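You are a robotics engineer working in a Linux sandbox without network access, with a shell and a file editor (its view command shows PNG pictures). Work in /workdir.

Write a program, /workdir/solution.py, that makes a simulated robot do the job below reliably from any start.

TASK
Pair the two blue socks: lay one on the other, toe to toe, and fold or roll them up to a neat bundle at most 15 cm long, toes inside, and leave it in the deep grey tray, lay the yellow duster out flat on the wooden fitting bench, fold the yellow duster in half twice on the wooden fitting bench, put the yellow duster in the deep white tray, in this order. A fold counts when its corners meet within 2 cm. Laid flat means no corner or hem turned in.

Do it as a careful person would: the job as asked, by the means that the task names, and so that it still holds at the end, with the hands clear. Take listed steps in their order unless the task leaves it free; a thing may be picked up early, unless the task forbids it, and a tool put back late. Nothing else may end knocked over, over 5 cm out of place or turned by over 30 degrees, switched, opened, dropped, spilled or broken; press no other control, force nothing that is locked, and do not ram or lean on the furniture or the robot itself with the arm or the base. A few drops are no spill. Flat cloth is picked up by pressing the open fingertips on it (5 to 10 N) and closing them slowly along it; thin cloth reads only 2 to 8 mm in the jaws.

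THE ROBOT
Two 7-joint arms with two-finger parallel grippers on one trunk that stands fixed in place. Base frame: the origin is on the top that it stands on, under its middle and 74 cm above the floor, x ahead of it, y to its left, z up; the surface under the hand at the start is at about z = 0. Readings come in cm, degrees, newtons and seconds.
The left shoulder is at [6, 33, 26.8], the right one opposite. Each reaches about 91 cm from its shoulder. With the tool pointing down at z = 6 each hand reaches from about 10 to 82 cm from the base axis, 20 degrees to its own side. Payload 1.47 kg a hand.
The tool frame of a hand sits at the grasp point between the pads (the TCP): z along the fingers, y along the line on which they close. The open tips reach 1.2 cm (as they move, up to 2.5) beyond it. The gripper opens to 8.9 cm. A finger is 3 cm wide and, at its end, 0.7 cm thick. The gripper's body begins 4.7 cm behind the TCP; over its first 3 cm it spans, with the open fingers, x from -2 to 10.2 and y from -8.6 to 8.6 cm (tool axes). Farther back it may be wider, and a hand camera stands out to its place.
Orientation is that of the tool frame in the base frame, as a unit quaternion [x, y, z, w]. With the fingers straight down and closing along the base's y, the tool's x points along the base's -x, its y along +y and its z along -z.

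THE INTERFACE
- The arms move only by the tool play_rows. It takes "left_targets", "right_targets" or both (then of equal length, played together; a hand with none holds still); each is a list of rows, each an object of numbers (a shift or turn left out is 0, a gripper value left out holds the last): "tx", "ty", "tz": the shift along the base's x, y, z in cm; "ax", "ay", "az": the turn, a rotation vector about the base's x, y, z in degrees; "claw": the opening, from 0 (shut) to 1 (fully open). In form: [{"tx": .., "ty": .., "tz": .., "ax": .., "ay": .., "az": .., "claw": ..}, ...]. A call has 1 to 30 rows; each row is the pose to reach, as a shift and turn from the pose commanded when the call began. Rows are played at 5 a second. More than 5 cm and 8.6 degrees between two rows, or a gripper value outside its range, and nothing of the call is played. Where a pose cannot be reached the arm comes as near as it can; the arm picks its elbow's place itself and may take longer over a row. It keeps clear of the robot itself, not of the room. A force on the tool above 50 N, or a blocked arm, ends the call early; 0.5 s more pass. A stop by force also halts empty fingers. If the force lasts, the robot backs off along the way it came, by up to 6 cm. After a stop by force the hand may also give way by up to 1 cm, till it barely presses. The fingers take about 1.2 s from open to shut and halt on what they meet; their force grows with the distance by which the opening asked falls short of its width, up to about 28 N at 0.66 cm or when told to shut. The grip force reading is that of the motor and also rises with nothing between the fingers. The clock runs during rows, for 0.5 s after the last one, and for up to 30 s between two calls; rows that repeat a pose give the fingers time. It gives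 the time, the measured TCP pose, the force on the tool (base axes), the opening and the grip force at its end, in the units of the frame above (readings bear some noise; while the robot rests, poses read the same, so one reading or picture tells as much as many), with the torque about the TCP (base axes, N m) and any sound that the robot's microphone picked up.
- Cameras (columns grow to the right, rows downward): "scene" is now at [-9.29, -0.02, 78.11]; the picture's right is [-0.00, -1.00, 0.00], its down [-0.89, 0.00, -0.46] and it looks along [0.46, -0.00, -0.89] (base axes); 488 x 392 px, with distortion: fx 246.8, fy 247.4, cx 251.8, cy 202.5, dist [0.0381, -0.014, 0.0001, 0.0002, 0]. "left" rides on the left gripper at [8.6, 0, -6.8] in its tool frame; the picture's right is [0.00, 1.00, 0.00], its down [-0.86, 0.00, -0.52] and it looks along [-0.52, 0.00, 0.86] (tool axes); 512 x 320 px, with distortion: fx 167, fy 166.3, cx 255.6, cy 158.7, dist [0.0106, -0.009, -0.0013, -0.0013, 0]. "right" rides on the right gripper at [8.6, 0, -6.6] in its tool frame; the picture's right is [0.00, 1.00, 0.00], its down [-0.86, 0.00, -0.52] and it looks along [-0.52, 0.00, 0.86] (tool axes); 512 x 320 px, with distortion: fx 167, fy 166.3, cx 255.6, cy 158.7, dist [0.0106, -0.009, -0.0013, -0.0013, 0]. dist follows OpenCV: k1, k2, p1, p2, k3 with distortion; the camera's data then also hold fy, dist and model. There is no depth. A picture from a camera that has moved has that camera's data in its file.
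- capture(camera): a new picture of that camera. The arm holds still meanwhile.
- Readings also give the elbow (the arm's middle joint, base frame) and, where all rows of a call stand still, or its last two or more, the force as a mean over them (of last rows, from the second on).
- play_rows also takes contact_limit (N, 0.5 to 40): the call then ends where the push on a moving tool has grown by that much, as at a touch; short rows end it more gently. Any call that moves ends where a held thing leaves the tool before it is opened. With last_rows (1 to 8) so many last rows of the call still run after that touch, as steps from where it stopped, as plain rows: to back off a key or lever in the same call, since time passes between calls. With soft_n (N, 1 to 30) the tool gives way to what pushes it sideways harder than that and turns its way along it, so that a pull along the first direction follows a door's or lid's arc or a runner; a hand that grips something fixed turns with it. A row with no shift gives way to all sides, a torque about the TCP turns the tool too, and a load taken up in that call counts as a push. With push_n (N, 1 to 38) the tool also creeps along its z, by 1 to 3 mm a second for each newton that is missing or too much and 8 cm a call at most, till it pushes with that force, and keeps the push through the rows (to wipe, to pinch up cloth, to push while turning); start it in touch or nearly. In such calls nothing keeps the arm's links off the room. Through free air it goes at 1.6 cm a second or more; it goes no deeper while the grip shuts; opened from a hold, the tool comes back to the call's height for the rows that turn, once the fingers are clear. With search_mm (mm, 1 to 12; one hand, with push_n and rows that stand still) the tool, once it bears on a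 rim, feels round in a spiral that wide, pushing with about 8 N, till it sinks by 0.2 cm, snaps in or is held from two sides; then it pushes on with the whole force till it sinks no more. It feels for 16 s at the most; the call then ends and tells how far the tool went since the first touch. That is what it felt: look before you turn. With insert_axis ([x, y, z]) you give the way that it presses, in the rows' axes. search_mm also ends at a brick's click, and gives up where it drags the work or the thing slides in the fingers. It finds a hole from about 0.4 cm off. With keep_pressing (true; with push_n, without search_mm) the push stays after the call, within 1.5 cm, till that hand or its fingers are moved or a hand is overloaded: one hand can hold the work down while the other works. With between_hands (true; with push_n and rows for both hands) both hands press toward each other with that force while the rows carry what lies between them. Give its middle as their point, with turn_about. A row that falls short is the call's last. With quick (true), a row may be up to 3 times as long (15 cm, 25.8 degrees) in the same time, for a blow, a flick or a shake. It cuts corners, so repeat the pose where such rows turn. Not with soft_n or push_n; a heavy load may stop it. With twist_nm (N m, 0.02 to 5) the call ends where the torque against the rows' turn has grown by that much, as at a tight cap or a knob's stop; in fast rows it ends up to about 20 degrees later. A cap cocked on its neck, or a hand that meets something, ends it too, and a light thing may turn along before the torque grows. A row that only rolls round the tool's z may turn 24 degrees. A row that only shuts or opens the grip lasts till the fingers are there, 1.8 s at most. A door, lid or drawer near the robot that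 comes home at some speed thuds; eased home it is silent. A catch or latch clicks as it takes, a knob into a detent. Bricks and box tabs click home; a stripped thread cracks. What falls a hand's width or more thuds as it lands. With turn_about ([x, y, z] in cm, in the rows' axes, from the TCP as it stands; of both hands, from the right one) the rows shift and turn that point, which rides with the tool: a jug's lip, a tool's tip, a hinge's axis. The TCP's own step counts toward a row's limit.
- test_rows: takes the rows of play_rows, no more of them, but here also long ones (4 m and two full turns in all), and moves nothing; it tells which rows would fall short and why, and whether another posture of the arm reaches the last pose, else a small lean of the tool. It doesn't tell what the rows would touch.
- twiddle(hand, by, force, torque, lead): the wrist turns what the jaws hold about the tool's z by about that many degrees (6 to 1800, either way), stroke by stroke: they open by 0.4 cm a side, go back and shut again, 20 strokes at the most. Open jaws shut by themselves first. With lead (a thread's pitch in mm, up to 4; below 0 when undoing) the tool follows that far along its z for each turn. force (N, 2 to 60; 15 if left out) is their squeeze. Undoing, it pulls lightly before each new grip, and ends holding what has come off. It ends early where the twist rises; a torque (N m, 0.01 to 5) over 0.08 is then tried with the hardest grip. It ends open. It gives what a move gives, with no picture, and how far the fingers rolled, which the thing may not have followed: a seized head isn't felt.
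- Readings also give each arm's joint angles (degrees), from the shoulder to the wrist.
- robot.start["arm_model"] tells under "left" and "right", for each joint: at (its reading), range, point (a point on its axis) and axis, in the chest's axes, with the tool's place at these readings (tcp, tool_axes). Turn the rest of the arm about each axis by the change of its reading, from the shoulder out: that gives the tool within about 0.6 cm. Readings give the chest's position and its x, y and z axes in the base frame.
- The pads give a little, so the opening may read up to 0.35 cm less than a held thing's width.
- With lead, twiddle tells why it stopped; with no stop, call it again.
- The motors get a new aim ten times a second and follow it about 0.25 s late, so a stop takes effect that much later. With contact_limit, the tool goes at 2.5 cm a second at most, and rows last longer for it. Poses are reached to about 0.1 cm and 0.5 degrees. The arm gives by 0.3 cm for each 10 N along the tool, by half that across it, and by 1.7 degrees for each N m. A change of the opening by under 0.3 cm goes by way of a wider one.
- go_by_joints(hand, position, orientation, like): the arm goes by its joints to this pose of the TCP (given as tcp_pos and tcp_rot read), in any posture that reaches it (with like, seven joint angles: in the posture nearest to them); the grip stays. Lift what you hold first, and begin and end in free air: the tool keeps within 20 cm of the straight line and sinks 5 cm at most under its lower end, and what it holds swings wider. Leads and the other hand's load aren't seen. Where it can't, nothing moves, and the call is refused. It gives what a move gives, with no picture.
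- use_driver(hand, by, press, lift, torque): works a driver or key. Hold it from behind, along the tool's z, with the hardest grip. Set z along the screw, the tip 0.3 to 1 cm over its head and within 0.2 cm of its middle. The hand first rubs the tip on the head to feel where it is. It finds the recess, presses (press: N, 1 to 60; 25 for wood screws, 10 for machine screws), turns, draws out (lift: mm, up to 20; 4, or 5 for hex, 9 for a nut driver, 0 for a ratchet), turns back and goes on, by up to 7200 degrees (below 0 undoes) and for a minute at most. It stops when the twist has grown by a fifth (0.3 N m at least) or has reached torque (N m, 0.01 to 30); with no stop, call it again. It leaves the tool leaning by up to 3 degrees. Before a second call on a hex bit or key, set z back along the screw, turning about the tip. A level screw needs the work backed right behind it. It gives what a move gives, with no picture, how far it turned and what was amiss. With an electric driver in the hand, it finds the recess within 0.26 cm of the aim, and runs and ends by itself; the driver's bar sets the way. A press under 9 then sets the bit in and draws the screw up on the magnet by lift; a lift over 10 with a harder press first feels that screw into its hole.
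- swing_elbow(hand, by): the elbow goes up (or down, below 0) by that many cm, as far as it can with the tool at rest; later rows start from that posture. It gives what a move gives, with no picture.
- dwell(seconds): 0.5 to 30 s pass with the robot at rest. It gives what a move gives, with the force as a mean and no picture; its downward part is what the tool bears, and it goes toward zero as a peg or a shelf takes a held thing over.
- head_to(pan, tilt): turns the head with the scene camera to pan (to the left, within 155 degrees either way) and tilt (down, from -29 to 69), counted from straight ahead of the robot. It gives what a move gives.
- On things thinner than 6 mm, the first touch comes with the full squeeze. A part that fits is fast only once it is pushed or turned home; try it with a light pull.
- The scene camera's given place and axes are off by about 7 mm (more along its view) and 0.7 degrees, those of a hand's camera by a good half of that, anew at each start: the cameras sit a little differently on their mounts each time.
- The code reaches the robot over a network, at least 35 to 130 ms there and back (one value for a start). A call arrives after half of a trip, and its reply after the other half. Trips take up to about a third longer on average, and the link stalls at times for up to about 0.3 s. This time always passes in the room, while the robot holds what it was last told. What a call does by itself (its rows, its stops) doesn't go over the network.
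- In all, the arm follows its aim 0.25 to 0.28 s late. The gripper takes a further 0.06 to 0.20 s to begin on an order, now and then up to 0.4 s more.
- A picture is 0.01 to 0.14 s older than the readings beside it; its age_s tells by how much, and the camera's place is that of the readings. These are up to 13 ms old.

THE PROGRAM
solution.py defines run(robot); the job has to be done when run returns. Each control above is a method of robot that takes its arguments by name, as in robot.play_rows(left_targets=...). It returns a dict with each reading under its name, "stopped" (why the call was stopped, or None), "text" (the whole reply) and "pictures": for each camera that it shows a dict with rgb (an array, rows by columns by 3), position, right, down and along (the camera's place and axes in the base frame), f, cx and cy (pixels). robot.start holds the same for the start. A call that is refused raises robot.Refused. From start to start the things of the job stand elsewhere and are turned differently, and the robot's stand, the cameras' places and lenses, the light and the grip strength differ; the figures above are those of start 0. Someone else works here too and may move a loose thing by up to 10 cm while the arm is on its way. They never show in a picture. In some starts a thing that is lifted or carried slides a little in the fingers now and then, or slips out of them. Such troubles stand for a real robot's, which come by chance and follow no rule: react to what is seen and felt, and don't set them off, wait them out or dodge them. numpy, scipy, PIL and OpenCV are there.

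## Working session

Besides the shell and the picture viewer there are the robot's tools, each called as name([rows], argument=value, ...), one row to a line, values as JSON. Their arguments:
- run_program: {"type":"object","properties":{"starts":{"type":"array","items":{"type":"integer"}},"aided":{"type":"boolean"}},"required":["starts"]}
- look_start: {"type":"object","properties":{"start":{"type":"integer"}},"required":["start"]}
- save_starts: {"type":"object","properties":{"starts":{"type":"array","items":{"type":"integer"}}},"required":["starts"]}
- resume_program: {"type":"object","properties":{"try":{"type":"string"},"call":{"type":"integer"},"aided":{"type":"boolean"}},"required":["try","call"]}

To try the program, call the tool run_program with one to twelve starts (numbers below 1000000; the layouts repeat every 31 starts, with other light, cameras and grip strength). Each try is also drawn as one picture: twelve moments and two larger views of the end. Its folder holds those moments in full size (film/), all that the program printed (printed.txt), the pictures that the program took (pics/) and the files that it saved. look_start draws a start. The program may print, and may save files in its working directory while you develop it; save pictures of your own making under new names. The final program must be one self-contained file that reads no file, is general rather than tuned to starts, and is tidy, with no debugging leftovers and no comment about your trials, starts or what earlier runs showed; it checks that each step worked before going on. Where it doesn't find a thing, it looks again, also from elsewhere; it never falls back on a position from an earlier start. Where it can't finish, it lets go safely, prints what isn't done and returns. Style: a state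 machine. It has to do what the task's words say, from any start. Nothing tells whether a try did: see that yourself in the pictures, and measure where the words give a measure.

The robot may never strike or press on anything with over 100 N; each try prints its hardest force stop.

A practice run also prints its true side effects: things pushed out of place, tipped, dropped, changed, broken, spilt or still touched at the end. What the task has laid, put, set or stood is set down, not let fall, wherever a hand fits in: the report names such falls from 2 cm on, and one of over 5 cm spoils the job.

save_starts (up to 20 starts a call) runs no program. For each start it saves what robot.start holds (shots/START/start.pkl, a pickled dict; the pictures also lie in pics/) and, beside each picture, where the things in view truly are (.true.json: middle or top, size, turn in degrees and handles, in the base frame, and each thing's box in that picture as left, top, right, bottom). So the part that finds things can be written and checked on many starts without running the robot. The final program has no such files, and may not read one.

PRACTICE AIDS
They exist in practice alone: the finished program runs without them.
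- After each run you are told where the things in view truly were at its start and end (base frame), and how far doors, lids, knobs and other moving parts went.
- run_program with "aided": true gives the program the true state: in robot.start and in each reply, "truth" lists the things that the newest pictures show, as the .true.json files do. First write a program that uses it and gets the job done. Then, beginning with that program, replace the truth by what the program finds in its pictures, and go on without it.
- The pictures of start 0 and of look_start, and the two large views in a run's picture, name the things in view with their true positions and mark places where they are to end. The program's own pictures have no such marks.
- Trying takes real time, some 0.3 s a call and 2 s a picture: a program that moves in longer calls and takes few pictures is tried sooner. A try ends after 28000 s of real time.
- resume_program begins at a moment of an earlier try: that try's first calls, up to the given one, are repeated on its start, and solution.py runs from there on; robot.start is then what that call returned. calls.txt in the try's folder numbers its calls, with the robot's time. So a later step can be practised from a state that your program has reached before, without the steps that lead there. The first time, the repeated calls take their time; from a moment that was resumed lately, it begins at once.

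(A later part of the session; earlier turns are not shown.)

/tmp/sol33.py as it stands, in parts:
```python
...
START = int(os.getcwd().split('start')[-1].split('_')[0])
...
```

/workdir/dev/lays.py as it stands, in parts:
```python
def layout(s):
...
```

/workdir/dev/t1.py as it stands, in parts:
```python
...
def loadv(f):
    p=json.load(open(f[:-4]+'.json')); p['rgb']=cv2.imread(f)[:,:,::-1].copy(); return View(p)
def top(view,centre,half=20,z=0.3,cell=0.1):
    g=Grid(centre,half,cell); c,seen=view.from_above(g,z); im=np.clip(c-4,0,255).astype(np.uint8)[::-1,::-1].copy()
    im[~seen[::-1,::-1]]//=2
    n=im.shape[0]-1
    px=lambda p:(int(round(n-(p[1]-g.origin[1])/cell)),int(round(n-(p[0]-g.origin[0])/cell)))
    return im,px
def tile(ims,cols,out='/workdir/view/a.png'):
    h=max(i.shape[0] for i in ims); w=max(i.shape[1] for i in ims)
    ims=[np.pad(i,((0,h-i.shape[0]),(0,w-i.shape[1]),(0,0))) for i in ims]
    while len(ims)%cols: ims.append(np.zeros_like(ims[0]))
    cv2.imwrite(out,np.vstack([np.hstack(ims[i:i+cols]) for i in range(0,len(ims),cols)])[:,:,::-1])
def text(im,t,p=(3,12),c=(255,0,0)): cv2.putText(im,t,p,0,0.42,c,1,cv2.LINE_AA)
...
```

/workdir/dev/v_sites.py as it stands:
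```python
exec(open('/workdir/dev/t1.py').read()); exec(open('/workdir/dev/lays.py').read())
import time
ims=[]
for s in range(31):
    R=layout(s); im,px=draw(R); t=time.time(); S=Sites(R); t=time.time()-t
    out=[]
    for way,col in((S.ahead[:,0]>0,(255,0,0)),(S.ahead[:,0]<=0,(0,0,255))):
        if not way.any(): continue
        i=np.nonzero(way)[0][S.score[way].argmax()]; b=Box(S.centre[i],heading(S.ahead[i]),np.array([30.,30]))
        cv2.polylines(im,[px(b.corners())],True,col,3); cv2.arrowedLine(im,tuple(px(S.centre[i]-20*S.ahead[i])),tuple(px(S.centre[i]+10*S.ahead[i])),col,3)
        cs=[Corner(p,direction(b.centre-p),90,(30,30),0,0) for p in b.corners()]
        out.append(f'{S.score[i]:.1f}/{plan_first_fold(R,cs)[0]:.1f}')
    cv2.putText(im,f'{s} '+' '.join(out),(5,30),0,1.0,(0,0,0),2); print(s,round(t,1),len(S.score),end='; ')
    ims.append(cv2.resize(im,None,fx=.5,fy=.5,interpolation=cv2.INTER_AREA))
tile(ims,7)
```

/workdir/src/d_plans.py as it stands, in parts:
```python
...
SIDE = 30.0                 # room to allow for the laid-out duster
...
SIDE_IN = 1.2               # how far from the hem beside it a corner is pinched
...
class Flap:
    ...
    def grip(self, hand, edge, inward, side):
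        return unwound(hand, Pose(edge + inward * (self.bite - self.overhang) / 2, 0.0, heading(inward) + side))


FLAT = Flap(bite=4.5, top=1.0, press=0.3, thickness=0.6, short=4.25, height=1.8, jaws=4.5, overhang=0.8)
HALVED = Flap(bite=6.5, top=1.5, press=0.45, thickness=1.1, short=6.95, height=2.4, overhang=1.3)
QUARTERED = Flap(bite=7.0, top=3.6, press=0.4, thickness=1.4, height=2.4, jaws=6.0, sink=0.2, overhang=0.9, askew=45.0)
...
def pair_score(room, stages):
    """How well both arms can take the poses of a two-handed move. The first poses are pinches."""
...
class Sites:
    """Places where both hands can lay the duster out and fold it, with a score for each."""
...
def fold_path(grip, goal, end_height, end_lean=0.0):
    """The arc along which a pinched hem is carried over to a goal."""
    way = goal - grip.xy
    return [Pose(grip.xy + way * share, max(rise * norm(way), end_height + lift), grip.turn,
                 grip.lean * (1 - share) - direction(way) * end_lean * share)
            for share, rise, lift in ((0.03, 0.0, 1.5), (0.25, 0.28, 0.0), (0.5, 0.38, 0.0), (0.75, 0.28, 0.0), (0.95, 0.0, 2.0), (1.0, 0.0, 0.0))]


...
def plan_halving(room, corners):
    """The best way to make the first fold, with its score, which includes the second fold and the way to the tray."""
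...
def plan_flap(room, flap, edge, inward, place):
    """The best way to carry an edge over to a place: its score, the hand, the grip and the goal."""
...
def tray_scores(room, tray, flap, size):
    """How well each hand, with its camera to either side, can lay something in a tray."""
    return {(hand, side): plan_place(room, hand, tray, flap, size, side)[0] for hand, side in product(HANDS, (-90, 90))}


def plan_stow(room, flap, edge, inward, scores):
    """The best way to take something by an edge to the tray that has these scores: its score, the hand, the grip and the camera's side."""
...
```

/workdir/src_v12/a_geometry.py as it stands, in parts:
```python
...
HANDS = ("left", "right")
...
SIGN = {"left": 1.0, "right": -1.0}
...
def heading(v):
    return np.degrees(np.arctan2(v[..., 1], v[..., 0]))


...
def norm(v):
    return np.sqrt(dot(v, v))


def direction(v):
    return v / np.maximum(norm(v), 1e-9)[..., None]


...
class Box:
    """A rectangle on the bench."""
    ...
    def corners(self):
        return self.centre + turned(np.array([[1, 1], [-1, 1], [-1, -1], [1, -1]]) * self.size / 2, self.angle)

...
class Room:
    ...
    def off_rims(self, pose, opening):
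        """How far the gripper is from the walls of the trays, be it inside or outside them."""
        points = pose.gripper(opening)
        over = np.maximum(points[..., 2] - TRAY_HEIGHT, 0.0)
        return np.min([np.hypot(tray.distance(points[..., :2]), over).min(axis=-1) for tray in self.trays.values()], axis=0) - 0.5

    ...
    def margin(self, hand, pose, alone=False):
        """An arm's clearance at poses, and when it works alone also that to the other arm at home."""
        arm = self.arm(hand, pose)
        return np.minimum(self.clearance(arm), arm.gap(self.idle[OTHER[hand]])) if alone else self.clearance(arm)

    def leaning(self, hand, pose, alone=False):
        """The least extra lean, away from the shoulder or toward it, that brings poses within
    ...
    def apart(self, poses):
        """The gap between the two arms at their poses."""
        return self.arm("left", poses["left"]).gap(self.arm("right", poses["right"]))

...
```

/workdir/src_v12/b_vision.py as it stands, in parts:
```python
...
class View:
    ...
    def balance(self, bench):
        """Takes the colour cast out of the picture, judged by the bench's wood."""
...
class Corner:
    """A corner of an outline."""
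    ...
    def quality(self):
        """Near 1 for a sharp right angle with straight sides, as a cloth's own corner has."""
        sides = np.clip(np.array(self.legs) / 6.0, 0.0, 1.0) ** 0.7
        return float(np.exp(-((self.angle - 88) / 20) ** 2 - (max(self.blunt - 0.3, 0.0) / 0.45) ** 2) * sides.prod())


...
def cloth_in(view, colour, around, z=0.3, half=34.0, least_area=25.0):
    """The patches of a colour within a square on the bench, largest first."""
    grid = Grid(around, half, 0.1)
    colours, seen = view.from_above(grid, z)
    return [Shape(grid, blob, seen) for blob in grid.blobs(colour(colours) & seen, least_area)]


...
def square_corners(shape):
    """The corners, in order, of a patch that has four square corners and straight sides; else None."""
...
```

```bash
cd /workdir; sed -n 30,543p src/a_geometry.py
```

```text
ROLL_LIMIT = 162.0          # of the last joint, in plans
UP = np.array([0.0, 0.0, 1.0])
SWIVEL = 25.0               # by which an elbow is swung from straight up where it needs room
STOP = 0.8                  # what a stop on the way counts against a cm that an arm lacks of free room
SIGN = {"left": 1.0, "right": -1.0}
CLEAR = 11.0                # height at which the fingertips pass over everything on the bench
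FINGER_END = 0.7            # thickness of a fingertip
TRAY_SIDE, TRAY_HEIGHT = 20.0, 4.6


class Setback(Exception):
    """A step went wrong in a way that a new look and another attempt may mend."""


class NoWay(Setback):
    """A move was refused; nothing has moved."""


def best(options):
    """The option with the highest score, which is its first entry."""
    option = max(options, key=lambda option: option[0], default=None)
    if option is None:
        raise Setback("there is no way to take the cloth")
    return option


# --------------------------------------------------------------------------------------------
# Plane geometry and poses
# --------------------------------------------------------------------------------------------

def unit(angle):
    return np.stack([np.cos(np.radians(angle)), np.sin(np.radians(angle))], -1)


def heading(v):
    return np.degrees(np.arctan2(v[..., 1], v[..., 0]))


def wrap(angle, around=0.0, period=360.0):
    return (angle - around + period / 2) % period - period / 2 + around


def dot(a, b):
    return np.einsum("...i,...i", a, b)


def norm(v):
    return np.sqrt(dot(v, v))


def direction(v):
    return v / np.maximum(norm(v), 1e-9)[..., None]


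def left_of(v):
    return np.stack([-v[..., 1], v[..., 0]], -1)


def square_to(v, toward):
    """The direction at a right angle to v that is nearer to another."""
    return left_of(v) * np.sign(left_of(v) @ toward)


def cross(a, b):
    return a[..., 0] * b[..., 1] - a[..., 1] * b[..., 0]


def normal(a, b):
    """The cross product in space."""
    return a[..., [1, 2, 0]] * b[..., [2, 0, 1]] - a[..., [2, 0, 1]] * b[..., [1, 2, 0]]


def mixed(a, b, angle):
    """The direction that lies at an angle from a toward b."""
    angle = np.radians(angle)[..., None]
    return a * np.cos(angle) + b * np.sin(angle)


def angle_about(axis, a, b):
    return np.degrees(np.arctan2(dot(normal(a, b), axis), dot(a, b) - dot(a, axis) * dot(b, axis)))


def turned(v, angle):
    c, s = unit(angle)
    return np.asarray(v) @ np.array([[c, s], [-s, c]])


def raised(xy, z):
    xy, z = np.broadcast_arrays(xy, np.asarray(z)[..., None])
    return np.concatenate([xy, z[..., :1]], -1)


def fit_line(points):
    """Middle and direction of the best line through points, pointing from the first to the last."""
    middle = points.mean(axis=0)
    along = np.linalg.svd(points - middle, full_matrices=False)[2][0]
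    return middle, along if along @ (points[-1] - points[0]) >= 0 else -along


def meet(a, b):
    """Where two lines, each given as (point, direction), cross."""
    slope = cross(a[1], b[1])
    return a[0] + a[1] * cross(b[0] - a[0], b[1]) / (slope if abs(slope) > 1e-6 else 1e-6)


def finger_length(opening):
    """How far the fingertips reach beyond the TCP: they swing forward as they close."""
    return 5.5 * np.sqrt(1 - (0.6448 - (OPEN - opening) / 11) ** 2) - 3.0


@dataclass
class Pose:
    """A hand's pose: where its fingertips are, the heading of its camera side (the jaws close
    across that), and the heading and angle by which the fingers lean from straight down."""
    xy: np.ndarray
    z: float
    turn: float
    lean: np.ndarray = field(default_factory=lambda: np.zeros(2))
    swivel: float = 0.0     # by which the elbow is swung to the left of its usual place

    def rotation(self):
        tilt = Rotation.from_rotvec([self.lean[1], -self.lean[0], 0.0], degrees=True)
        return tilt * Rotation.from_euler("yz", [180.0, self.turn - 180.0], degrees=True)

    def axes(self):
        """The directions of the camera side, of the jaws' closing and of the fingers. The fields may be arrays."""
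        way, (cos, sin) = direction(self.lean), np.moveaxis(unit(norm(self.lean)), -1, 0)
        level = [raised(v + way * (dot(v, way) * (cos - 1))[..., None], dot(v, way) * sin) for v in (unit(self.turn), unit(self.turn + 90))]
        return *level, raised(way * sin[..., None], -cos)

    def gripper(self, opening):
        """Points on the outside of the fingers and on the lower edges of the gripper's body."""
        back = np.arange(0.0, 7.1, 0.7)
        out = np.minimum(opening / 2 + FINGER_END + 0.53 * back, 8.6)
        points = [(x, side * y, -b) for x in (-1.5, 1.5) for side in (-1, 1) for y, b in zip(out, back)]
        points += [(x, y, -4.7 - finger_length(opening)) for x in np.linspace(-2.0, 10.2, 6) for y in (-3.5, 0.0, 3.5)]
        return raised(self.xy, self.z)[..., None, :] + np.array(points) @ np.stack(np.broadcast_arrays(*self.axes()), -2)

    def tcp(self, opening):
        return raised(self.xy, self.z) - finger_length(opening) * self.axes()[2]

    def toward(self, other, share):
        return Pose(self.xy + (other.xy - self.xy) * share, self.z + (other.z - self.z) * share,
                    self.turn + (other.turn - self.turn) * share, self.lean + (other.lean - self.lean) * share)

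    def at(self, index):
        """One pose or several out of a pose whose fields are arrays."""
        shape = np.broadcast_shapes(self.xy.shape[:-1], np.shape(self.z), np.shape(self.turn), self.lean.shape[:-1])
        xy, lean = (np.broadcast_to(v, shape + (2,))[index] for v in (self.xy, self.lean))
        z, turn, swivel = (np.broadcast_to(v, shape)[index] for v in (self.z, self.turn, self.swivel))
        return Pose(xy, z, turn, lean, swivel)

    def roll(self, hand):
        """Roughly how far the hand is turned from having its camera side away from the shoulder."""
        return self.turn - heading(self.xy - SHOULDER[hand][:2])

    def shifted(self, by=(0.0, 0.0), up=0.0):
        return replace(self, xy=self.xy + by, z=self.z + up)

    @staticmethod
    def stacked(poses):
        return Pose(*(np.array([getattr(pose, name) for pose in poses]) for name in ("xy", "z", "turn", "lean")))

    @staticmethod
    def of_tool(tcp, rotation, opening):
        fingers = rotation.apply([0.0, 0.0, 1.0])
        lean = direction(fingers[:2]) * np.degrees(np.arccos(np.clip(-fingers[2], -1, 1)))
        upright = Rotation.from_rotvec([-lean[1], lean[0], 0.0], degrees=True) * rotation
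        tip = tcp + fingers * finger_length(opening)
        return Pose(tip[:2], float(tip[2]), heading(upright.apply([1.0, 0.0, 0.0])), lean)


@dataclass
class Box:
    """A rectangle on the bench."""
    centre: np.ndarray
    angle: float
    size: np.ndarray

    def local(self, xy):
        return turned(xy - self.centre, -self.angle)

    def distance(self, xy):
        """How far points are outside it; below zero inside."""
        beyond = np.abs(self.local(xy)) - self.size / 2
        return norm(np.maximum(beyond, 0.0)) + np.minimum(beyond.max(axis=-1), 0.0)

    def corners(self):
        return self.centre + turned(np.array([[1, 1], [-1, 1], [-1, -1], [1, -1]]) * self.size / 2, self.angle)

    @staticmethod
    def around(points):
        """The least rectangle round points, with its long side first."""
        centre, size, angle = cv2.minAreaRect(np.asarray(points, np.float32))
        return Box(np.array(centre), angle + 90 * (size[0] < size[1]), np.array(sorted(size, reverse=True)))


class Balls:
    """Balls that cover something. Their centres may have leading axes, for many places at once."""

    def __init__(self, centres, radii):
        self.centres, self.radii = np.asarray(centres, float), np.asarray(radii, float)

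    def gap(self, other):
        apart = norm(self.centres[..., :, None, :] - other.centres[..., None, :, :])
        return (apart - self.radii[:, None] - other.radii).min(axis=(-1, -2))


class Arm(Balls):
    """An arm in one posture or many. It is given by the directions of its upper arm, of the elbow's
    hinge, of its forearm and from the wrist joint to the flange, and by the tool's axes."""
    RADII = np.array([8.8, 6.7, 6.5, 5.0, 6.0, 5.5, 10.5, 7.5, 4.5, 5.0, 5.0])
    RIDGE_RADII = np.array([6.0, 6.0, 5.2, 5.0, 5.0, 5.5, 5.0])
    HAND = slice(-3, None)

    def __init__(self, hand, upper, hinge, fore, offset, tool):
        self.hand, self.upper, self.hinge, self.fore, self.offset, self.tool = hand, upper, hinge, fore, offset, tool
        camera, across, fingers = tool
        elbow = self.elbow = SHOULDER[hand] + UPPER_ARM[0] * upper + UPPER_ARM[1] * normal(hinge, upper)
        wrist = self.wrist = elbow + FOREARM[0] * fore + FOREARM[1] * normal(hinge, fore)
        flange = self.flange = wrist + WRIST_OFFSET * offset
        self.tip = flange + HAND_LENGTH * fingers
        body, hub, tube = self.tip - 9.5 * fingers, elbow - 9.0 * hinge, wrist - 24.3 * fore
        parts = [SHOULDER[hand] + 15.5 * upper, elbow - 8.0 * hinge, elbow + 1.5 * hinge, *(wrist - back * fore for back in (28.0, 21.0, 11.0)),
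                 wrist, flange, body + 8.6 * camera, body + 3.0 * across, body - 3.0 * across]
        ridge = [*(hub + (tube - hub) * share for share in (0.4, 0.7, 1.0)), wrist - 16.0 * fore, wrist - 8.0 * fore, wrist, flange]
        super().__init__(np.stack(np.broadcast_arrays(*parts), -2), self.RADII)
        self.ridge = Balls(np.stack(np.broadcast_arrays(*ridge), -2), self.RIDGE_RADII)     # a closer fit of its highest parts
        self.limits = np.inf        # how far it is from the ends of its reach

    @staticmethod
    def at_joints(hand, joints):
        x, y, z = np.eye(3)
        links = []
        for number, angle in enumerate(np.moveaxis(joints, -1, 0)):
            if number % 2:
                z, x = mixed(z, x, angle), mixed(x, z, -angle)
            else:
                x, y = mixed(x, y, -SIGN[hand] * angle), mixed(y, x, SIGN[hand] * angle)
            links.append((x, y, z))
        arm = Arm(hand, links[2][2], links[3][1], links[3][2], -links[5][0], (-x, -y, z))
        arm.joint_axes = [y if number % 2 else -SIGN[hand] * z for number, (_, y, z) in enumerate(links)]
        return arm

    @staticmethod
    def at_pose(hand, pose, swivel):
        """The arm whose elbow is swung from straight up to the left by an angle."""
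        tool = pose.axes()
        flange = raised(pose.xy, pose.z) - HAND_LENGTH * tool[2] - SHOULDER[hand]
        knuckle = normal(UP, flange)
        for _ in range(3):
            offset = direction(normal(tool[2], knuckle))
            wrist = flange - WRIST_OFFSET * offset
            span, line = norm(wrist), direction(wrist)
            left = direction(normal(UP, line))
            hinge = mixed(left, normal(left, line), swivel)
            rise, fall = (np.degrees(np.arccos(np.clip((a ** 2 + span ** 2 - b ** 2) / (2 * a * span), -1, 1)))
                          for a, b in permutations([norm(UPPER_ARM), norm(FOREARM)]))
            upper, fore = (mixed(line, normal(line, hinge), angle) for angle in (heading(UPPER_ARM) + rise, heading(FOREARM) - fall))
            knuckle = normal(fore, tool[2])
            knuckle = knuckle * dot(knuckle, hinge)[..., None] + 0.02 * hinge
        arm = Arm(hand, upper, hinge, fore, offset, tool)
        roll = wrap(angle_about(tool[2], tool[0], offset), pose.roll(hand))
        arm.limits = np.min(np.broadcast_arrays(span - WRIST_SPAN[0], WRIST_SPAN[1] - span, (ROLL_LIMIT - np.abs(roll)) / 3,
                                                dot(wrist[..., :2], direction(flange[..., :2])) - 3.0), axis=0)
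        return arm

    def swivel(self):
        line = direction(self.wrist - SHOULDER[self.hand])
        return angle_about(line, self.hinge, normal(UP, line))

    def joints(self):
        """The two sets of joint angles for it, with the shoulder bent forward and backward."""
        sign, (camera, _, fingers) = -SIGN[self.hand], self.tool
        knuckle, sets = normal(self.offset, fingers), []
        for way in (1, -1):
            pivot = direction(normal(UP, self.upper)) * way
            turns = ((sign * UP, np.array([0.0, 1.0, 0.0]), pivot), (pivot, UP, self.upper), (sign * self.upper, pivot, self.hinge),
                     (self.hinge, self.upper, self.fore), (sign * self.fore, self.hinge, knuckle), (knuckle, self.fore, fingers),
                     (sign * fingers, self.offset, camera))
            sets.append(np.stack([angle_about(*turn) for turn in turns], -1))
        return wrap(np.array(sets), JOINT_RANGE.mean(axis=0))

    def pose(self, opening):
        return Pose.of_tool(self.tip - finger_length(0.0) * self.tool[2], Rotation.from_matrix(self.tool).inv(), opening)


def in_range(joints):
    """By how many degrees postures are within the joints' ranges."""
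    return np.minimum(joints - JOINT_RANGE[0], JOINT_RANGE[1] - joints).min(axis=-1)


def follow(hand, joints, poses, opening):
    """The joint angles at which an arm passes poses when it moves its joints as little as it can."""
    def least_step(jacobian, error):
        return np.degrees(jacobian @ np.linalg.solve(jacobian.T @ jacobian + 1e-4 * np.eye(6), error))

    passed = []
    for pose in poses:
        tcp, rotation = pose.tcp(opening), pose.rotation()
        for _ in range(2):
            arm = Arm.at_joints(hand, joints)
            now, axes = arm.tip - finger_length(0.0) * arm.tool[2], np.array(arm.joint_axes)
            levers = now - np.array([SHOULDER[hand]] * 3 + [arm.elbow, arm.wrist, arm.wrist, arm.flange])
            jacobian = np.hstack([normal(axes, levers) / 100, axes])
            error = np.r_[(tcp - now) / 100, (rotation * Rotation.from_matrix(arm.tool)).as_rotvec()]
            step = least_step(jacobian, error)
            stuck = np.clip(joints + step, *JOINT_RANGE) != joints + step
            joints = np.clip(joints + (least_step(jacobian * ~stuck[:, None], error) if stuck.any() else step), *JOINT_RANGE)
        passed.append(joints)
    return np.array(passed)


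class Room:
    """The bench, the walls that may stand along it, the trays on it, and how the arms best keep clear of these."""

    def __init__(self, bench):
        self.bench = bench
        self.trays = {}
        normals = unit(bench.angle + np.arange(4) * 90.0)
        offsets = normals @ bench.centre + np.tile(bench.size / 2, 2)
        back = 1 if offsets[1] > offsets[3] else 3
        right_end = 0 if normals[0, 1] < normals[2, 1] else 2
        self.wall_normals = normals[[back, right_end]]
        self.wall_offsets = np.maximum(offsets[[back, right_end]], self.wall_normals @ SHOULDER["right"][:2] + Arm.RADII[0] + 0.7)
        self.swivel = {hand: self.best_swivel(hand) for hand in HANDS}
        self.home = {hand: self.aside(hand) for hand in HANDS}
        self.idle = {hand: self.arm(hand, self.home[hand]) for hand in HANDS}

    def best_swivel(self, hand):
        """An elbow that would stand under the shelf is kept swung away from the wall, and any other straight up."""
        under_shelf = self.wall_offsets[0] - SHOULDER[hand][:2] @ self.wall_normals[0] < SHELF_DEPTH + 15.0
        return -SWIVEL * np.sign(self.wall_normals[0, 1]) * under_shelf

    def arm(self, hand, pose):
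        return Arm.at_pose(hand, pose, self.swivel[hand] + pose.swivel)

    def aside(self, hand, box=None, other=None):
        """Where an idle hand waits: far to its own side, and clear of a box at which the other arm looks."""
        bearing, reach, swivel = (v.ravel() for v in np.meshgrid(SIGN[hand] * np.arange(-45.0, 61.0, 5.0), np.arange(29.0, 62.0, 2.0), (0.0, SWIVEL)))
        poses = Pose(SHOULDER[hand][:2] + reach[:, None] * unit(bearing), CLEAR, bearing, swivel=swivel)
        arm = self.arm(hand, poses)
        score = SIGN[hand] * poses.xy[:, 1] - reach - swivel / 3 + 30 * np.minimum(self.clearance(arm), 1.0)
        if box:
            score += 8 * np.minimum(box.distance(poses.xy), 10.0) + 30 * np.minimum(arm.gap(other), 3.0)
        return poses.at(score.argmax())

    def off_trays(self, xy):
        return np.min([tray.distance(xy) for tray in self.trays.values()], axis=0) if self.trays else np.inf

    def off_obstacles(self, xy):
        """How far points of the bench top are from the trays and the robot's own feet."""
        feet = [norm(xy - foot[:2]) - 7.5 for foot in (*SHOULDER.values(), np.zeros(2))]
        return np.minimum(np.min(feet, axis=0), self.off_trays(xy))

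    def free(self, xy):
        """How far points are inside the clear part of the bench top."""
        return np.minimum(-self.bench.distance(xy), self.off_obstacles(xy))

    def off_walls(self, arm):
        """How far each part of an arm is from the walls and the shelf. The narrow room under the shelf counts double."""
        gaps = self.wall_offsets - arm.centres[..., :2] @ self.wall_normals.T - arm.radii[:, None]
        before = self.wall_offsets[0] - SHELF_DEPTH - arm.ridge.centres[..., :2] @ self.wall_normals[0]
        under = SHELF_HEIGHT - arm.ridge.centres[..., 2]
        off_shelf = np.hypot(np.maximum(before, 0.0), np.maximum(under, 0.0)) + np.minimum(np.maximum(before, under), 0.0) - arm.ridge.radii
        return np.concatenate([np.minimum(gaps[..., 0], gaps[..., 1]), 2 * off_shelf], axis=-1)

    def off_rims(self, pose, opening):
        """How far the gripper is from the walls of the trays, be it inside or outside them."""
        points = pose.gripper(opening)
        over = np.maximum(points[..., 2] - TRAY_HEIGHT, 0.0)
        return np.min([np.hypot(tray.distance(points[..., :2]), over).min(axis=-1) for tray in self.trays.values()], axis=0) - 0.5

    def off_robot(self, arm):
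        """How far an arm is from the robot's fixed parts."""
        xy = arm.centres[..., :2]
        off_bases = [(norm(xy - base[:2]) - ARM_BASE - arm.radii)[..., Arm.HAND].min(axis=-1) for base in SHOULDER.values()]
        off_shoulder = arm.gap(Balls([SHOULDER[OTHER[arm.hand]]], [SHOULDER_BULK]))
        return np.min([(norm(xy) - MAST - arm.radii).min(axis=-1), off_shoulder, *off_bases], axis=0)

    def clearance(self, arm):
        """The room, in cm, that an arm has left to its own limits, the robot and the walls."""
        return np.minimum(arm.limits, np.minimum(self.off_walls(arm).min(axis=-1), self.off_robot(arm)))

    def margin(self, hand, pose, alone=False):
        """An arm's clearance at poses, and when it works alone also that to the other arm at home."""
        arm = self.arm(hand, pose)
        return np.minimum(self.clearance(arm), arm.gap(self.idle[OTHER[hand]])) if alone else self.clearance(arm)

    def leaning(self, hand, pose, alone=False):
        """The least extra lean, away from the shoulder or toward it, that brings poses within
        reach, and the margin that they have with it."""
        margin = np.array(self.margin(hand, pose))
        lean, short = np.array(pose.at(...).lean), margin < 0
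        if short.any():
            tight, extras = pose.at(short), np.r_[0.0, np.outer((5, 10, 15, 20, 26, 32, 38, 45), (1, -1)).ravel()][:, None]
            leans = tight.lean + extras[..., None] * direction(tight.xy - SHOULDER[hand][:2])
            margins = self.margin(hand, replace(tight, lean=leans))
            pick = np.argmax(np.minimum(margins, 0.0) + (margins >= 0) - np.abs(extras) / 50 - 99 * (norm(leans) > 55), axis=0), range(short.sum())
            lean[short], margin[short] = leans[pick], margins[pick]
        return lean, self.margin(hand, replace(pose, lean=lean), alone) if alone else margin

    def within_reach(self, hand, pose):
        return replace(pose, lean=self.leaning(hand, pose)[0])

    def eased(self, hand, rows):
        """Rows of poses with a smoothly changing extra lean where they would be out of reach."""
        poses = Pose.stacked(rows)
        if self.margin(hand, poses).min() >= 0:
            return rows
        extras = np.arange(-60.0, 61.0, 5.0)
        leans = poses.lean[:, None] + extras[:, None] * direction(poses.xy - SHOULDER[hand][:2])[:, None]
        margins = self.margin(hand, Pose(poses.xy[:, None], poses.z[:, None], poses.turn[:, None], leans))
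        costs = 10 * np.maximum(0.3 - margins, 0.0) + np.abs(extras) / 100 + np.maximum(norm(leans) - 55.0, 0.0)
        change = np.abs(extras[:, None] - extras)
        change = np.where(change <= 10, change ** 2 / 500, np.inf)
        total, origins = np.where(extras == 0, 0.0, np.inf), []
        for cost in costs:
            origins.append((total + change).argmin(axis=1))
            total = (total + change).min(axis=1) + cost
        picks = [(total + np.abs(extras) / 10).argmin()]
        for origin in origins[:0:-1]:
            picks.append(origin[picks[-1]])
        return [replace(row, lean=lean[pick]) for row, lean, pick in zip(rows, leans, picks[::-1])]

    def rows(self, starts, paths, step):
        """The rows that take the hands along paths, leaning where they have to."""
        leant = {hand: self.within_reach(hand, Pose.stacked(path)) for hand, path in paths.items()}
        rows = in_rows(starts, {hand: map(leant[hand].at, range(len(path))) for hand, path in paths.items()}, step)
        return in_rows(starts, {hand: self.eased(hand, rows[hand]) for hand in rows}, 4.8, 8.3)

    def ease_of(self, starts, paths):
        """How well one hand or both can follow paths: zero at best, and far below where they cannot."""
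        rows = {hand: Pose.stacked(rows) for hand, rows in self.rows(starts, paths, 4.0).items()}
        scores = [6 * min(self.margin(hand, poses, alone=len(rows) == 1).min(), 0.0) - norm(poses.lean).max() / 30 for hand, poses in rows.items()]
        if len(rows) == 2:
            scores.append(self.apart(rows).min() - 2.0)
        return min(scores)

    def apart(self, poses):
        """The gap between the two arms at their poses."""
        return self.arm("left", poses["left"]).gap(self.arm("right", poses["right"]))

    def postures(self, hand, pose, opening):
        """The sets of joint angles with which an arm takes a pose."""
        sets = self.arm(hand, pose).joints()
        usable = in_range(sets) >= min(in_range(sets).max(), 4.0)
        return np.array([follow(hand, joints, [pose], opening)[0] for joints in sets[usable]])

    def cramp(self, hand, starts, ends, other):
        """How cramped moves by the joints are: near zero for a short one through free air."""
        arm = Arm.at_joints(hand, sweep(starts, ends))
        first, last = arm.tip[..., :1, :], arm.tip[..., -1:, :]
        bow, gaps = norm(arm.tip - sweep(first[..., 0, :], last[..., 0, :])), arm.gap(other)
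        sag = np.maximum(np.minimum(first, last)[..., 2] - 3.0, CLEAR - 2.0) - arm.tip[..., 2]
        others = np.stack([1.0 - self.off_robot(arm), 2.5 - gaps, (8.0 - gaps) / 30, (bow - 16.0) / 2, sag], -1)
        lacks = np.maximum(np.concatenate([1.0 - self.off_walls(arm), others], -1), 0.0)
        beyond_ends = np.maximum(lacks - sweep(lacks[..., 0, :], lacks[..., -1, :]), 0.0)
        return (beyond_ends + lacks / 4).sum(axis=(-1, -2)) + np.abs(ends - starts).max(axis=-1) / 400

    def stops(self, hand, z, roll):
        """Roomy postures by way of which an arm may travel."""
        bearing, reach, swivel = (v.ravel() for v in np.meshgrid(SIGN[hand] * np.arange(-90.0, 61.0, 15.0), np.arange(29.0, 70.0, 8.0), (-30.0, 0.0, 30.0)))
        arm = Arm.at_pose(hand, Pose(SHOULDER[hand][:2] + reach[:, None] * unit(bearing), z, bearing + roll), swivel)
        sets = arm.joints()
        return sets[(self.clearance(arm) > 0.5) & (in_range(sets) > 4.0)]

    def route(self, hand, start, ends, other):
        """The least cramped way from a posture to one of several, direct or with one or two stops: its cramp and its postures."""
        backward = 0.5 * (ends[:, 1] < 0) * (self.swivel[hand] != 0)        # from there the elbow would rise on the way out
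        direct = self.cramp(hand, start, ends, other) + backward
        ways = [(direct.min(), [ends[direct.argmin()]])]
        if direct.min() > 2 * STOP:
            z = max(Arm.at_joints(hand, np.array([start, ends[0]])).tip[:, 2].min(), CLEAR)
            stops = self.stops(hand, z, np.clip(SIGN[hand] * (start[6] + ends[0, 6]) / 2, -140.0, 140.0))
            out, onward = self.cramp(hand, start, stops, other) + STOP, self.cramp(hand, stops[:, None], ends, other) + backward
            end, onward = ends[onward.argmin(axis=1)], onward.min(axis=1)
            ways += [(out[i] + onward[i], [stops[i], end[i]]) for i in np.argsort(out + onward)[:1]]
            if min(cramp for cramp, _ in ways) > 4 * STOP:
                i, j = (v.ravel() for v in np.meshgrid(np.argsort(out)[:16], np.argsort(onward)[:16]))
                total = out[i] + self.cramp(hand, stops[i], stops[j], other) + STOP + onward[j]
                ways += [(total[k], [stops[i[k]], stops[j[k]], end[j[k]]]) for k in np.argsort(total)[:1]]
        return min(ways, key=lambda way: way[0])


def sweep(start, end):
    """Evenly spaced steps from start to end, along a new axis before the last."""
    return start[..., None, :] + (end - start)[..., None, :] * np.linspace(0.0, 1.0, 15)[:, None]


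def in_rows(starts, paths, step, most_swing=7.8):
    """Paths cut into rows of step cm at most, so that both hands pass their poses together."""
    rows = {hand: [] for hand in paths}
    for goals in zip(*paths.values()):
        goals, count = dict(zip(paths, goals)), 1
        for hand, goal in goals.items():
            swing = np.hypot(goal.turn - starts[hand].turn, norm(goal.lean - starts[hand].lean))
            way = norm(goal.tcp(0.0) - starts[hand].tcp(0.0))
            count = max(count, int(np.ceil(way / step)), int(np.ceil(swing / most_swing)))
        for hand, goal in goals.items():
            rows[hand] += [starts[hand].toward(goal, k / count) for k in range(1, count + 1)]
        starts = goals
    return rows


def unwound(hand, pose):
    """The same pose with its turn counted so that the wrist is not rolled past its stop."""
    return replace(pose, turn=pose.turn + wrap(pose.roll(hand)) - pose.roll(hand))


def by_finger(xy, z, side, turn, tilt, opening):
    """The pose that has the finger on one side at a place, and higher than the other by a tilt."""
    cos, sin = unit(tilt)
    return Pose(xy - side * cos * opening / 2, z - sin * opening / 2, turn, side * tilt)
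```

```bash
cd /workdir; cat dev/lays.py; cat > dev/v_u.py <<'E'
exec(open('/workdir/dev/t1.py').read()); exec(open('/workdir/dev/lays.py').read())
# v_u.py RUN START FIRSTPIC: overhead mosaics of the high hand pictures of an unaided try
run,s,first=sys.argv[1],int(sys.argv[2]),int(sys.argv[3]); R=layout(s%31); ims=[]
calls=[l.split() for l in open(f'/workdir/runs/{run}_start{s}/calls.txt')]
for f in sorted(glob.glob(f'/workdir/runs/{run}_start{s}/pics/*_[lr]*.png')):
    n=int(f.split('/')[-1][:3]); v=loadv(f)
    if n<first or v.position[2]<30: continue
    v.balance(R.bench); sh=cloth_in(v,is_yellow,v.position[:2],half=45)
    im,px=top(v,np.array([45.,float(sys.argv[4])]),45,cell=0.4)
    for c in (sh[0].corners() if sh else []): text(im,f'{c.quality():.1f}',px(c.xy),(0,0,200))
    text(im,f'{n} {f[-9:-4]} A{sh[0].area if sh else 0:.0f}'); ims.append(im)
tile(ims,6)
E
python dev/v_u.py 041 625 135 20
```

```text
def layout(s):
    th={}
    for k in [s]+[x for x in map(int,__import__('os').listdir('/workdir/shots')) if x%31==s and x!=s]:
      for c in('scene','left','right'):
        for t in json.load(open(f'/workdir/shots/{k}/pics/000_{c}.true.json'))['things']:
            if 'bench' in t['name']: th['bench']=Box(np.array(t['top'][:2]),t['yaw'],np.array(t['size']))
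            elif 'tray' in t['name']: th[t['name'].split()[1]]=Box(np.array(t.get('centre',t.get('top'))[:2]),t['yaw'],np.array([21.,20]) if 'white' in t['name'] else np.array([20.,19]))
            elif 'duster' in t['name']: th['duster']=t
    R=Room(th['bench']); R.trays={k:th[k] for k in('white','grey') if k in th}; R.duster=th['duster']; return R
def draw(R,cell=0.4):
    im=np.full((330,420,3),255,np.uint8); px=lambda p:np.round(np.stack([(100-p[...,1])/cell,(110-p[...,0])/cell],-1)).astype(np.int32)
    cv2.fillPoly(im,[px(R.bench.corners())],(235,215,180))
    for t in R.trays.values(): cv2.fillPoly(im,[px(t.corners())],(130,130,130))
    for f in(*SHOULDER.values(),np.zeros(2)): cv2.circle(im,tuple(px(f[:2])),int(6.5/cell),(0,0,0),-1)
    cv2.circle(im,tuple(px(np.array(R.duster['centre'][:2]))),int(9/cell),(230,190,0),1)
    return im,px
```

View /workdir/view/a.png

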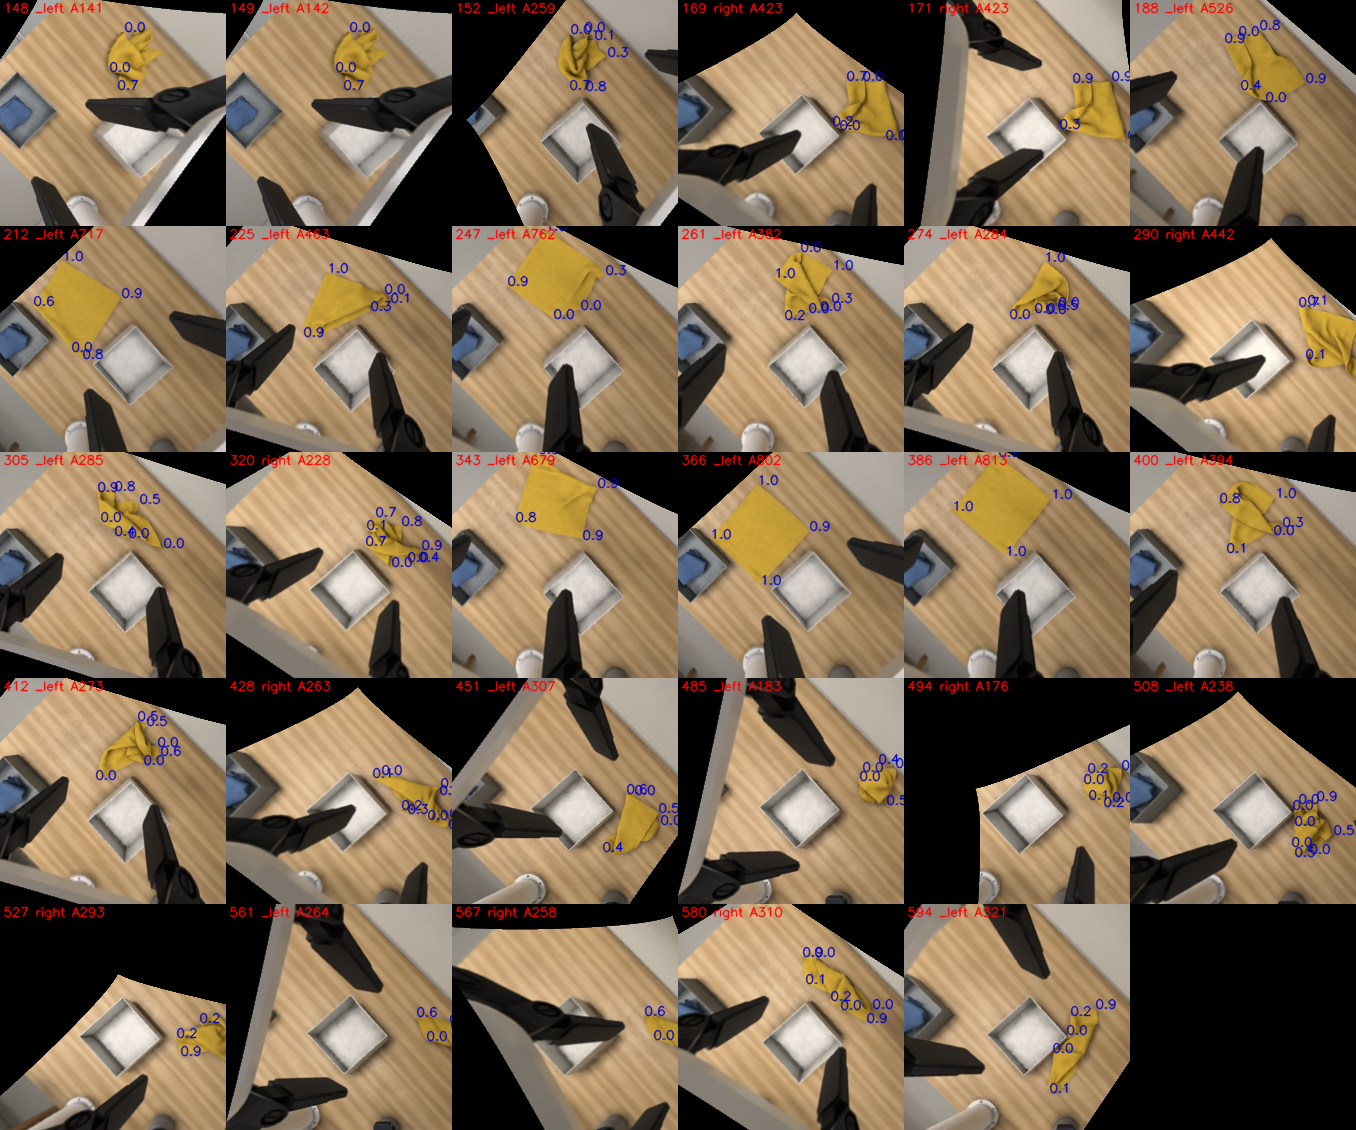

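```bash
cd /workdir; cat > dev/t_l5.py <<'E'
exec(open('/workdir/dev/t1.py').read()); exec(open('/workdir/dev/lays.py').read())
import time
R=layout(5)
def parts(room,corners):
    scores = tray_scores(room, room.trays["white"], QUARTERED, np.full(2, SIDE * 2 / 3)); scores = {way: score - max(scores.values()) for way, score in scores.items()}
    for i, order in product(range(4), (1, -1)):
        sources = dict(zip(HANDS, (corners[i].xy, corners[(i + 1) % 4].xy)[::order])); targets = dict(zip(HANDS, (corners[i - 1].xy, corners[(i + 2) % 4].xy)[::order]))
        hem, way = sources["left"] - sources["right"], sum(targets[hand] - sources[hand] for hand in HANDS) / 2
        over, inside = direction(way), {hand: -SIGN[hand] * direction(hem) * SIDE_IN for hand in HANDS}
        if direction(hem)[1] < -0.3: continue
        half = Box(sum(targets.values()) / 2 - way / 4, heading(hem), np.array([norm(hem), norm(way) / 2]))
        on=[(round(plan_flap(room, HALVED, half.centre - along / 2, direction(along), half.centre + along / 2)[0],1), round(plan_stow(room, QUARTERED, half.centre + along / 2 + way / 4, -direction(along + way), scores)[0] / 2,1)) for along in (hem, -hem)]
        goals = {hand: targets[hand] + inside[hand] - over * 4 for hand in HANDS}; out=[]
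        for sides in product((-90, 90), repeat=2):
            grips = {hand: FLAT.grip(hand, sources[hand] + inside[hand], over, side) for hand, side in zip(HANDS, sides)}
            paths = {hand: fold_path(grips[hand], goals[hand], FLAT.height) for hand in HANDS}
            rims = min(room.off_rims(grip, FLAT.opening) for grip in grips.values())
            score = pair_score(room, [grips] + [{hand: paths[hand][k] for hand in HANDS} for k in (2, -1)])
            out.append((round(float(score+10*min(rims-.5,0)),1),round(float(score),1),round(float(rims),1),[round(float(room.margin(h,grips[h])),1) for h in HANDS],[round(float(room.leaning(h,paths[h][-1])[1]),1) for h in HANDS],round(float(room.apart(grips)),1)))
        print('  over',round(heading(over)),'hem',round(heading(hem)),max(out),[tuple(map(float,o)) for o in on])
for n in(212,366,386):
    v=loadv(f'/workdir/runs/041_start625/pics/{n}_left.png'); v.balance(R.bench); sh=cloth_in(v,is_yellow,v.position[:2],half=45)[0]; c=square_corners(sh)
    if c: print(n,sh.centre,[k.xy for k in c],plan_halving(R,c)[0]); parts(R,c)
S=Sites(R)
for i in np.argsort(-S.score)[[0,1,2,3,5,8,12,20,30]]:
    b=Box(S.centre[i],heading(S.ahead[i]),np.array([28.5,28.5])); cs=[Corner(p,direction(b.centre-p),90,(30,30),0,0) for p in b.corners()]
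    print(S.centre[i],round(heading(S.ahead[i])),round(S.score[i],1),round(plan_halving(R,cs)[0],1))
E
python dev/t_l5.py; sed -i 's/plan_first_fold/plan_halving/; s/np.array(\[30.,30\])/np.array([28.5,28.5])/' dev/v_sites.py; time python dev/v_sites.py
```

```text
366 [57.32 32.26] [array([58.85, 12.47]), array([77.27, 33.28]), array([55.57, 52.31]), array([37.23, 32.28])] -2.771497972365821
  over 138 hem 48 (-2.4, -2.4, 3.9, [1.9, 0.2], [16.8, 0.7], 3.1) [(-9.8, -4.3), (-0.2, -0.2)]
  over -132 hem 139 (-76.8, -76.2, 0.4, [18.9, -24.4], [10.8, 1.9], 14.6) [(-0.2, -0.2), (-0.2, -0.1)]
  over -42 hem 48 (-18.5, -9.2, -0.4, [18.0, -2.1], [3.4, 0.3], 1.0) [(-9.8, -0.1), (-0.2, -0.1)]
  over 48 hem 137 (-30.0, -20.0, -0.5, [9.3, -0.5], [20.7, -6.2], 8.2) [(-0.2, -4.3), (-6.7, -0.1)]
386 [68.91 26.09] [array([71.77,  6.29]), array([88.58, 27.56]), array([66.63, 45.99]), array([48.97, 24.52])] -31.827143312625157
  over 141 hem 52 (-31.7, -31.7, 13.4, [-9.6, -6.2], [7.3, 0.8], 5.2) [(-0.1, -0.0), (-0.1, -1.6)]
  over -129 hem 140 (-91.1, -91.1, 12.5, [9.7, -29.4], [19.1, 1.8], 14.8) [(-1.7, -1.6), (-0.2, -0.3)]
  over -39 hem 51 (-8.9, -8.9, 4.8, [8.7, -2.0], [1.0, 1.1], 2.7) [(-0.2, -31.8), (-25.5, -0.3)]
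  over 51 hem 141 (-34.8, -34.8, 1.5, [18.7, -7.0], [11.2, -11.1], 7.1) [(-42.8, -0.0), (-0.5, -31.8)]
[68. 21.] -53 0.0 -36.5
[ 26. -13.] 150 -0.1 -15.3
[ 24. -13.] 165 -1.4 -28.5
[68. 27.] -38 -1.6 -29.8
[66. 25.] -45 -2.0 -14.7
[66. 29.] -30 -2.3 -10.2
[64. 29.] -38 -2.6 -7.4
[70. 23.] -45 -3.3 -41.2
[64. 23.] -53 -4.1 -8.3
0 2.2 500; 1 2.0 500; 2 4.0 500; 3 0.7 500; 4 2.5 500; 5 0.4 500; 6 3.4 500; 7 3.0 500; 8 2.3 500; 9 2.3 500; 10 2.1 500; 11 2.4 500; 12 1.9 500; 13 4.0 500; 14 2.7 500; 15 2.0 500; 16 4.3 500; 17 4.0 500; 18 1.9 500; 19 2.0 500; 20 2.8 500; 21 0.7 500; 22 4.2 500; 23 3.1 500; 24 0.9 500; 25 1.9 500; 26 2.2 500; 27 2.4 500; 28 1.6 500; 29 4.1 500; 30 1.5 500; 
real	1m48.705s
user	1m41.235s
sys	0m5.392s
```

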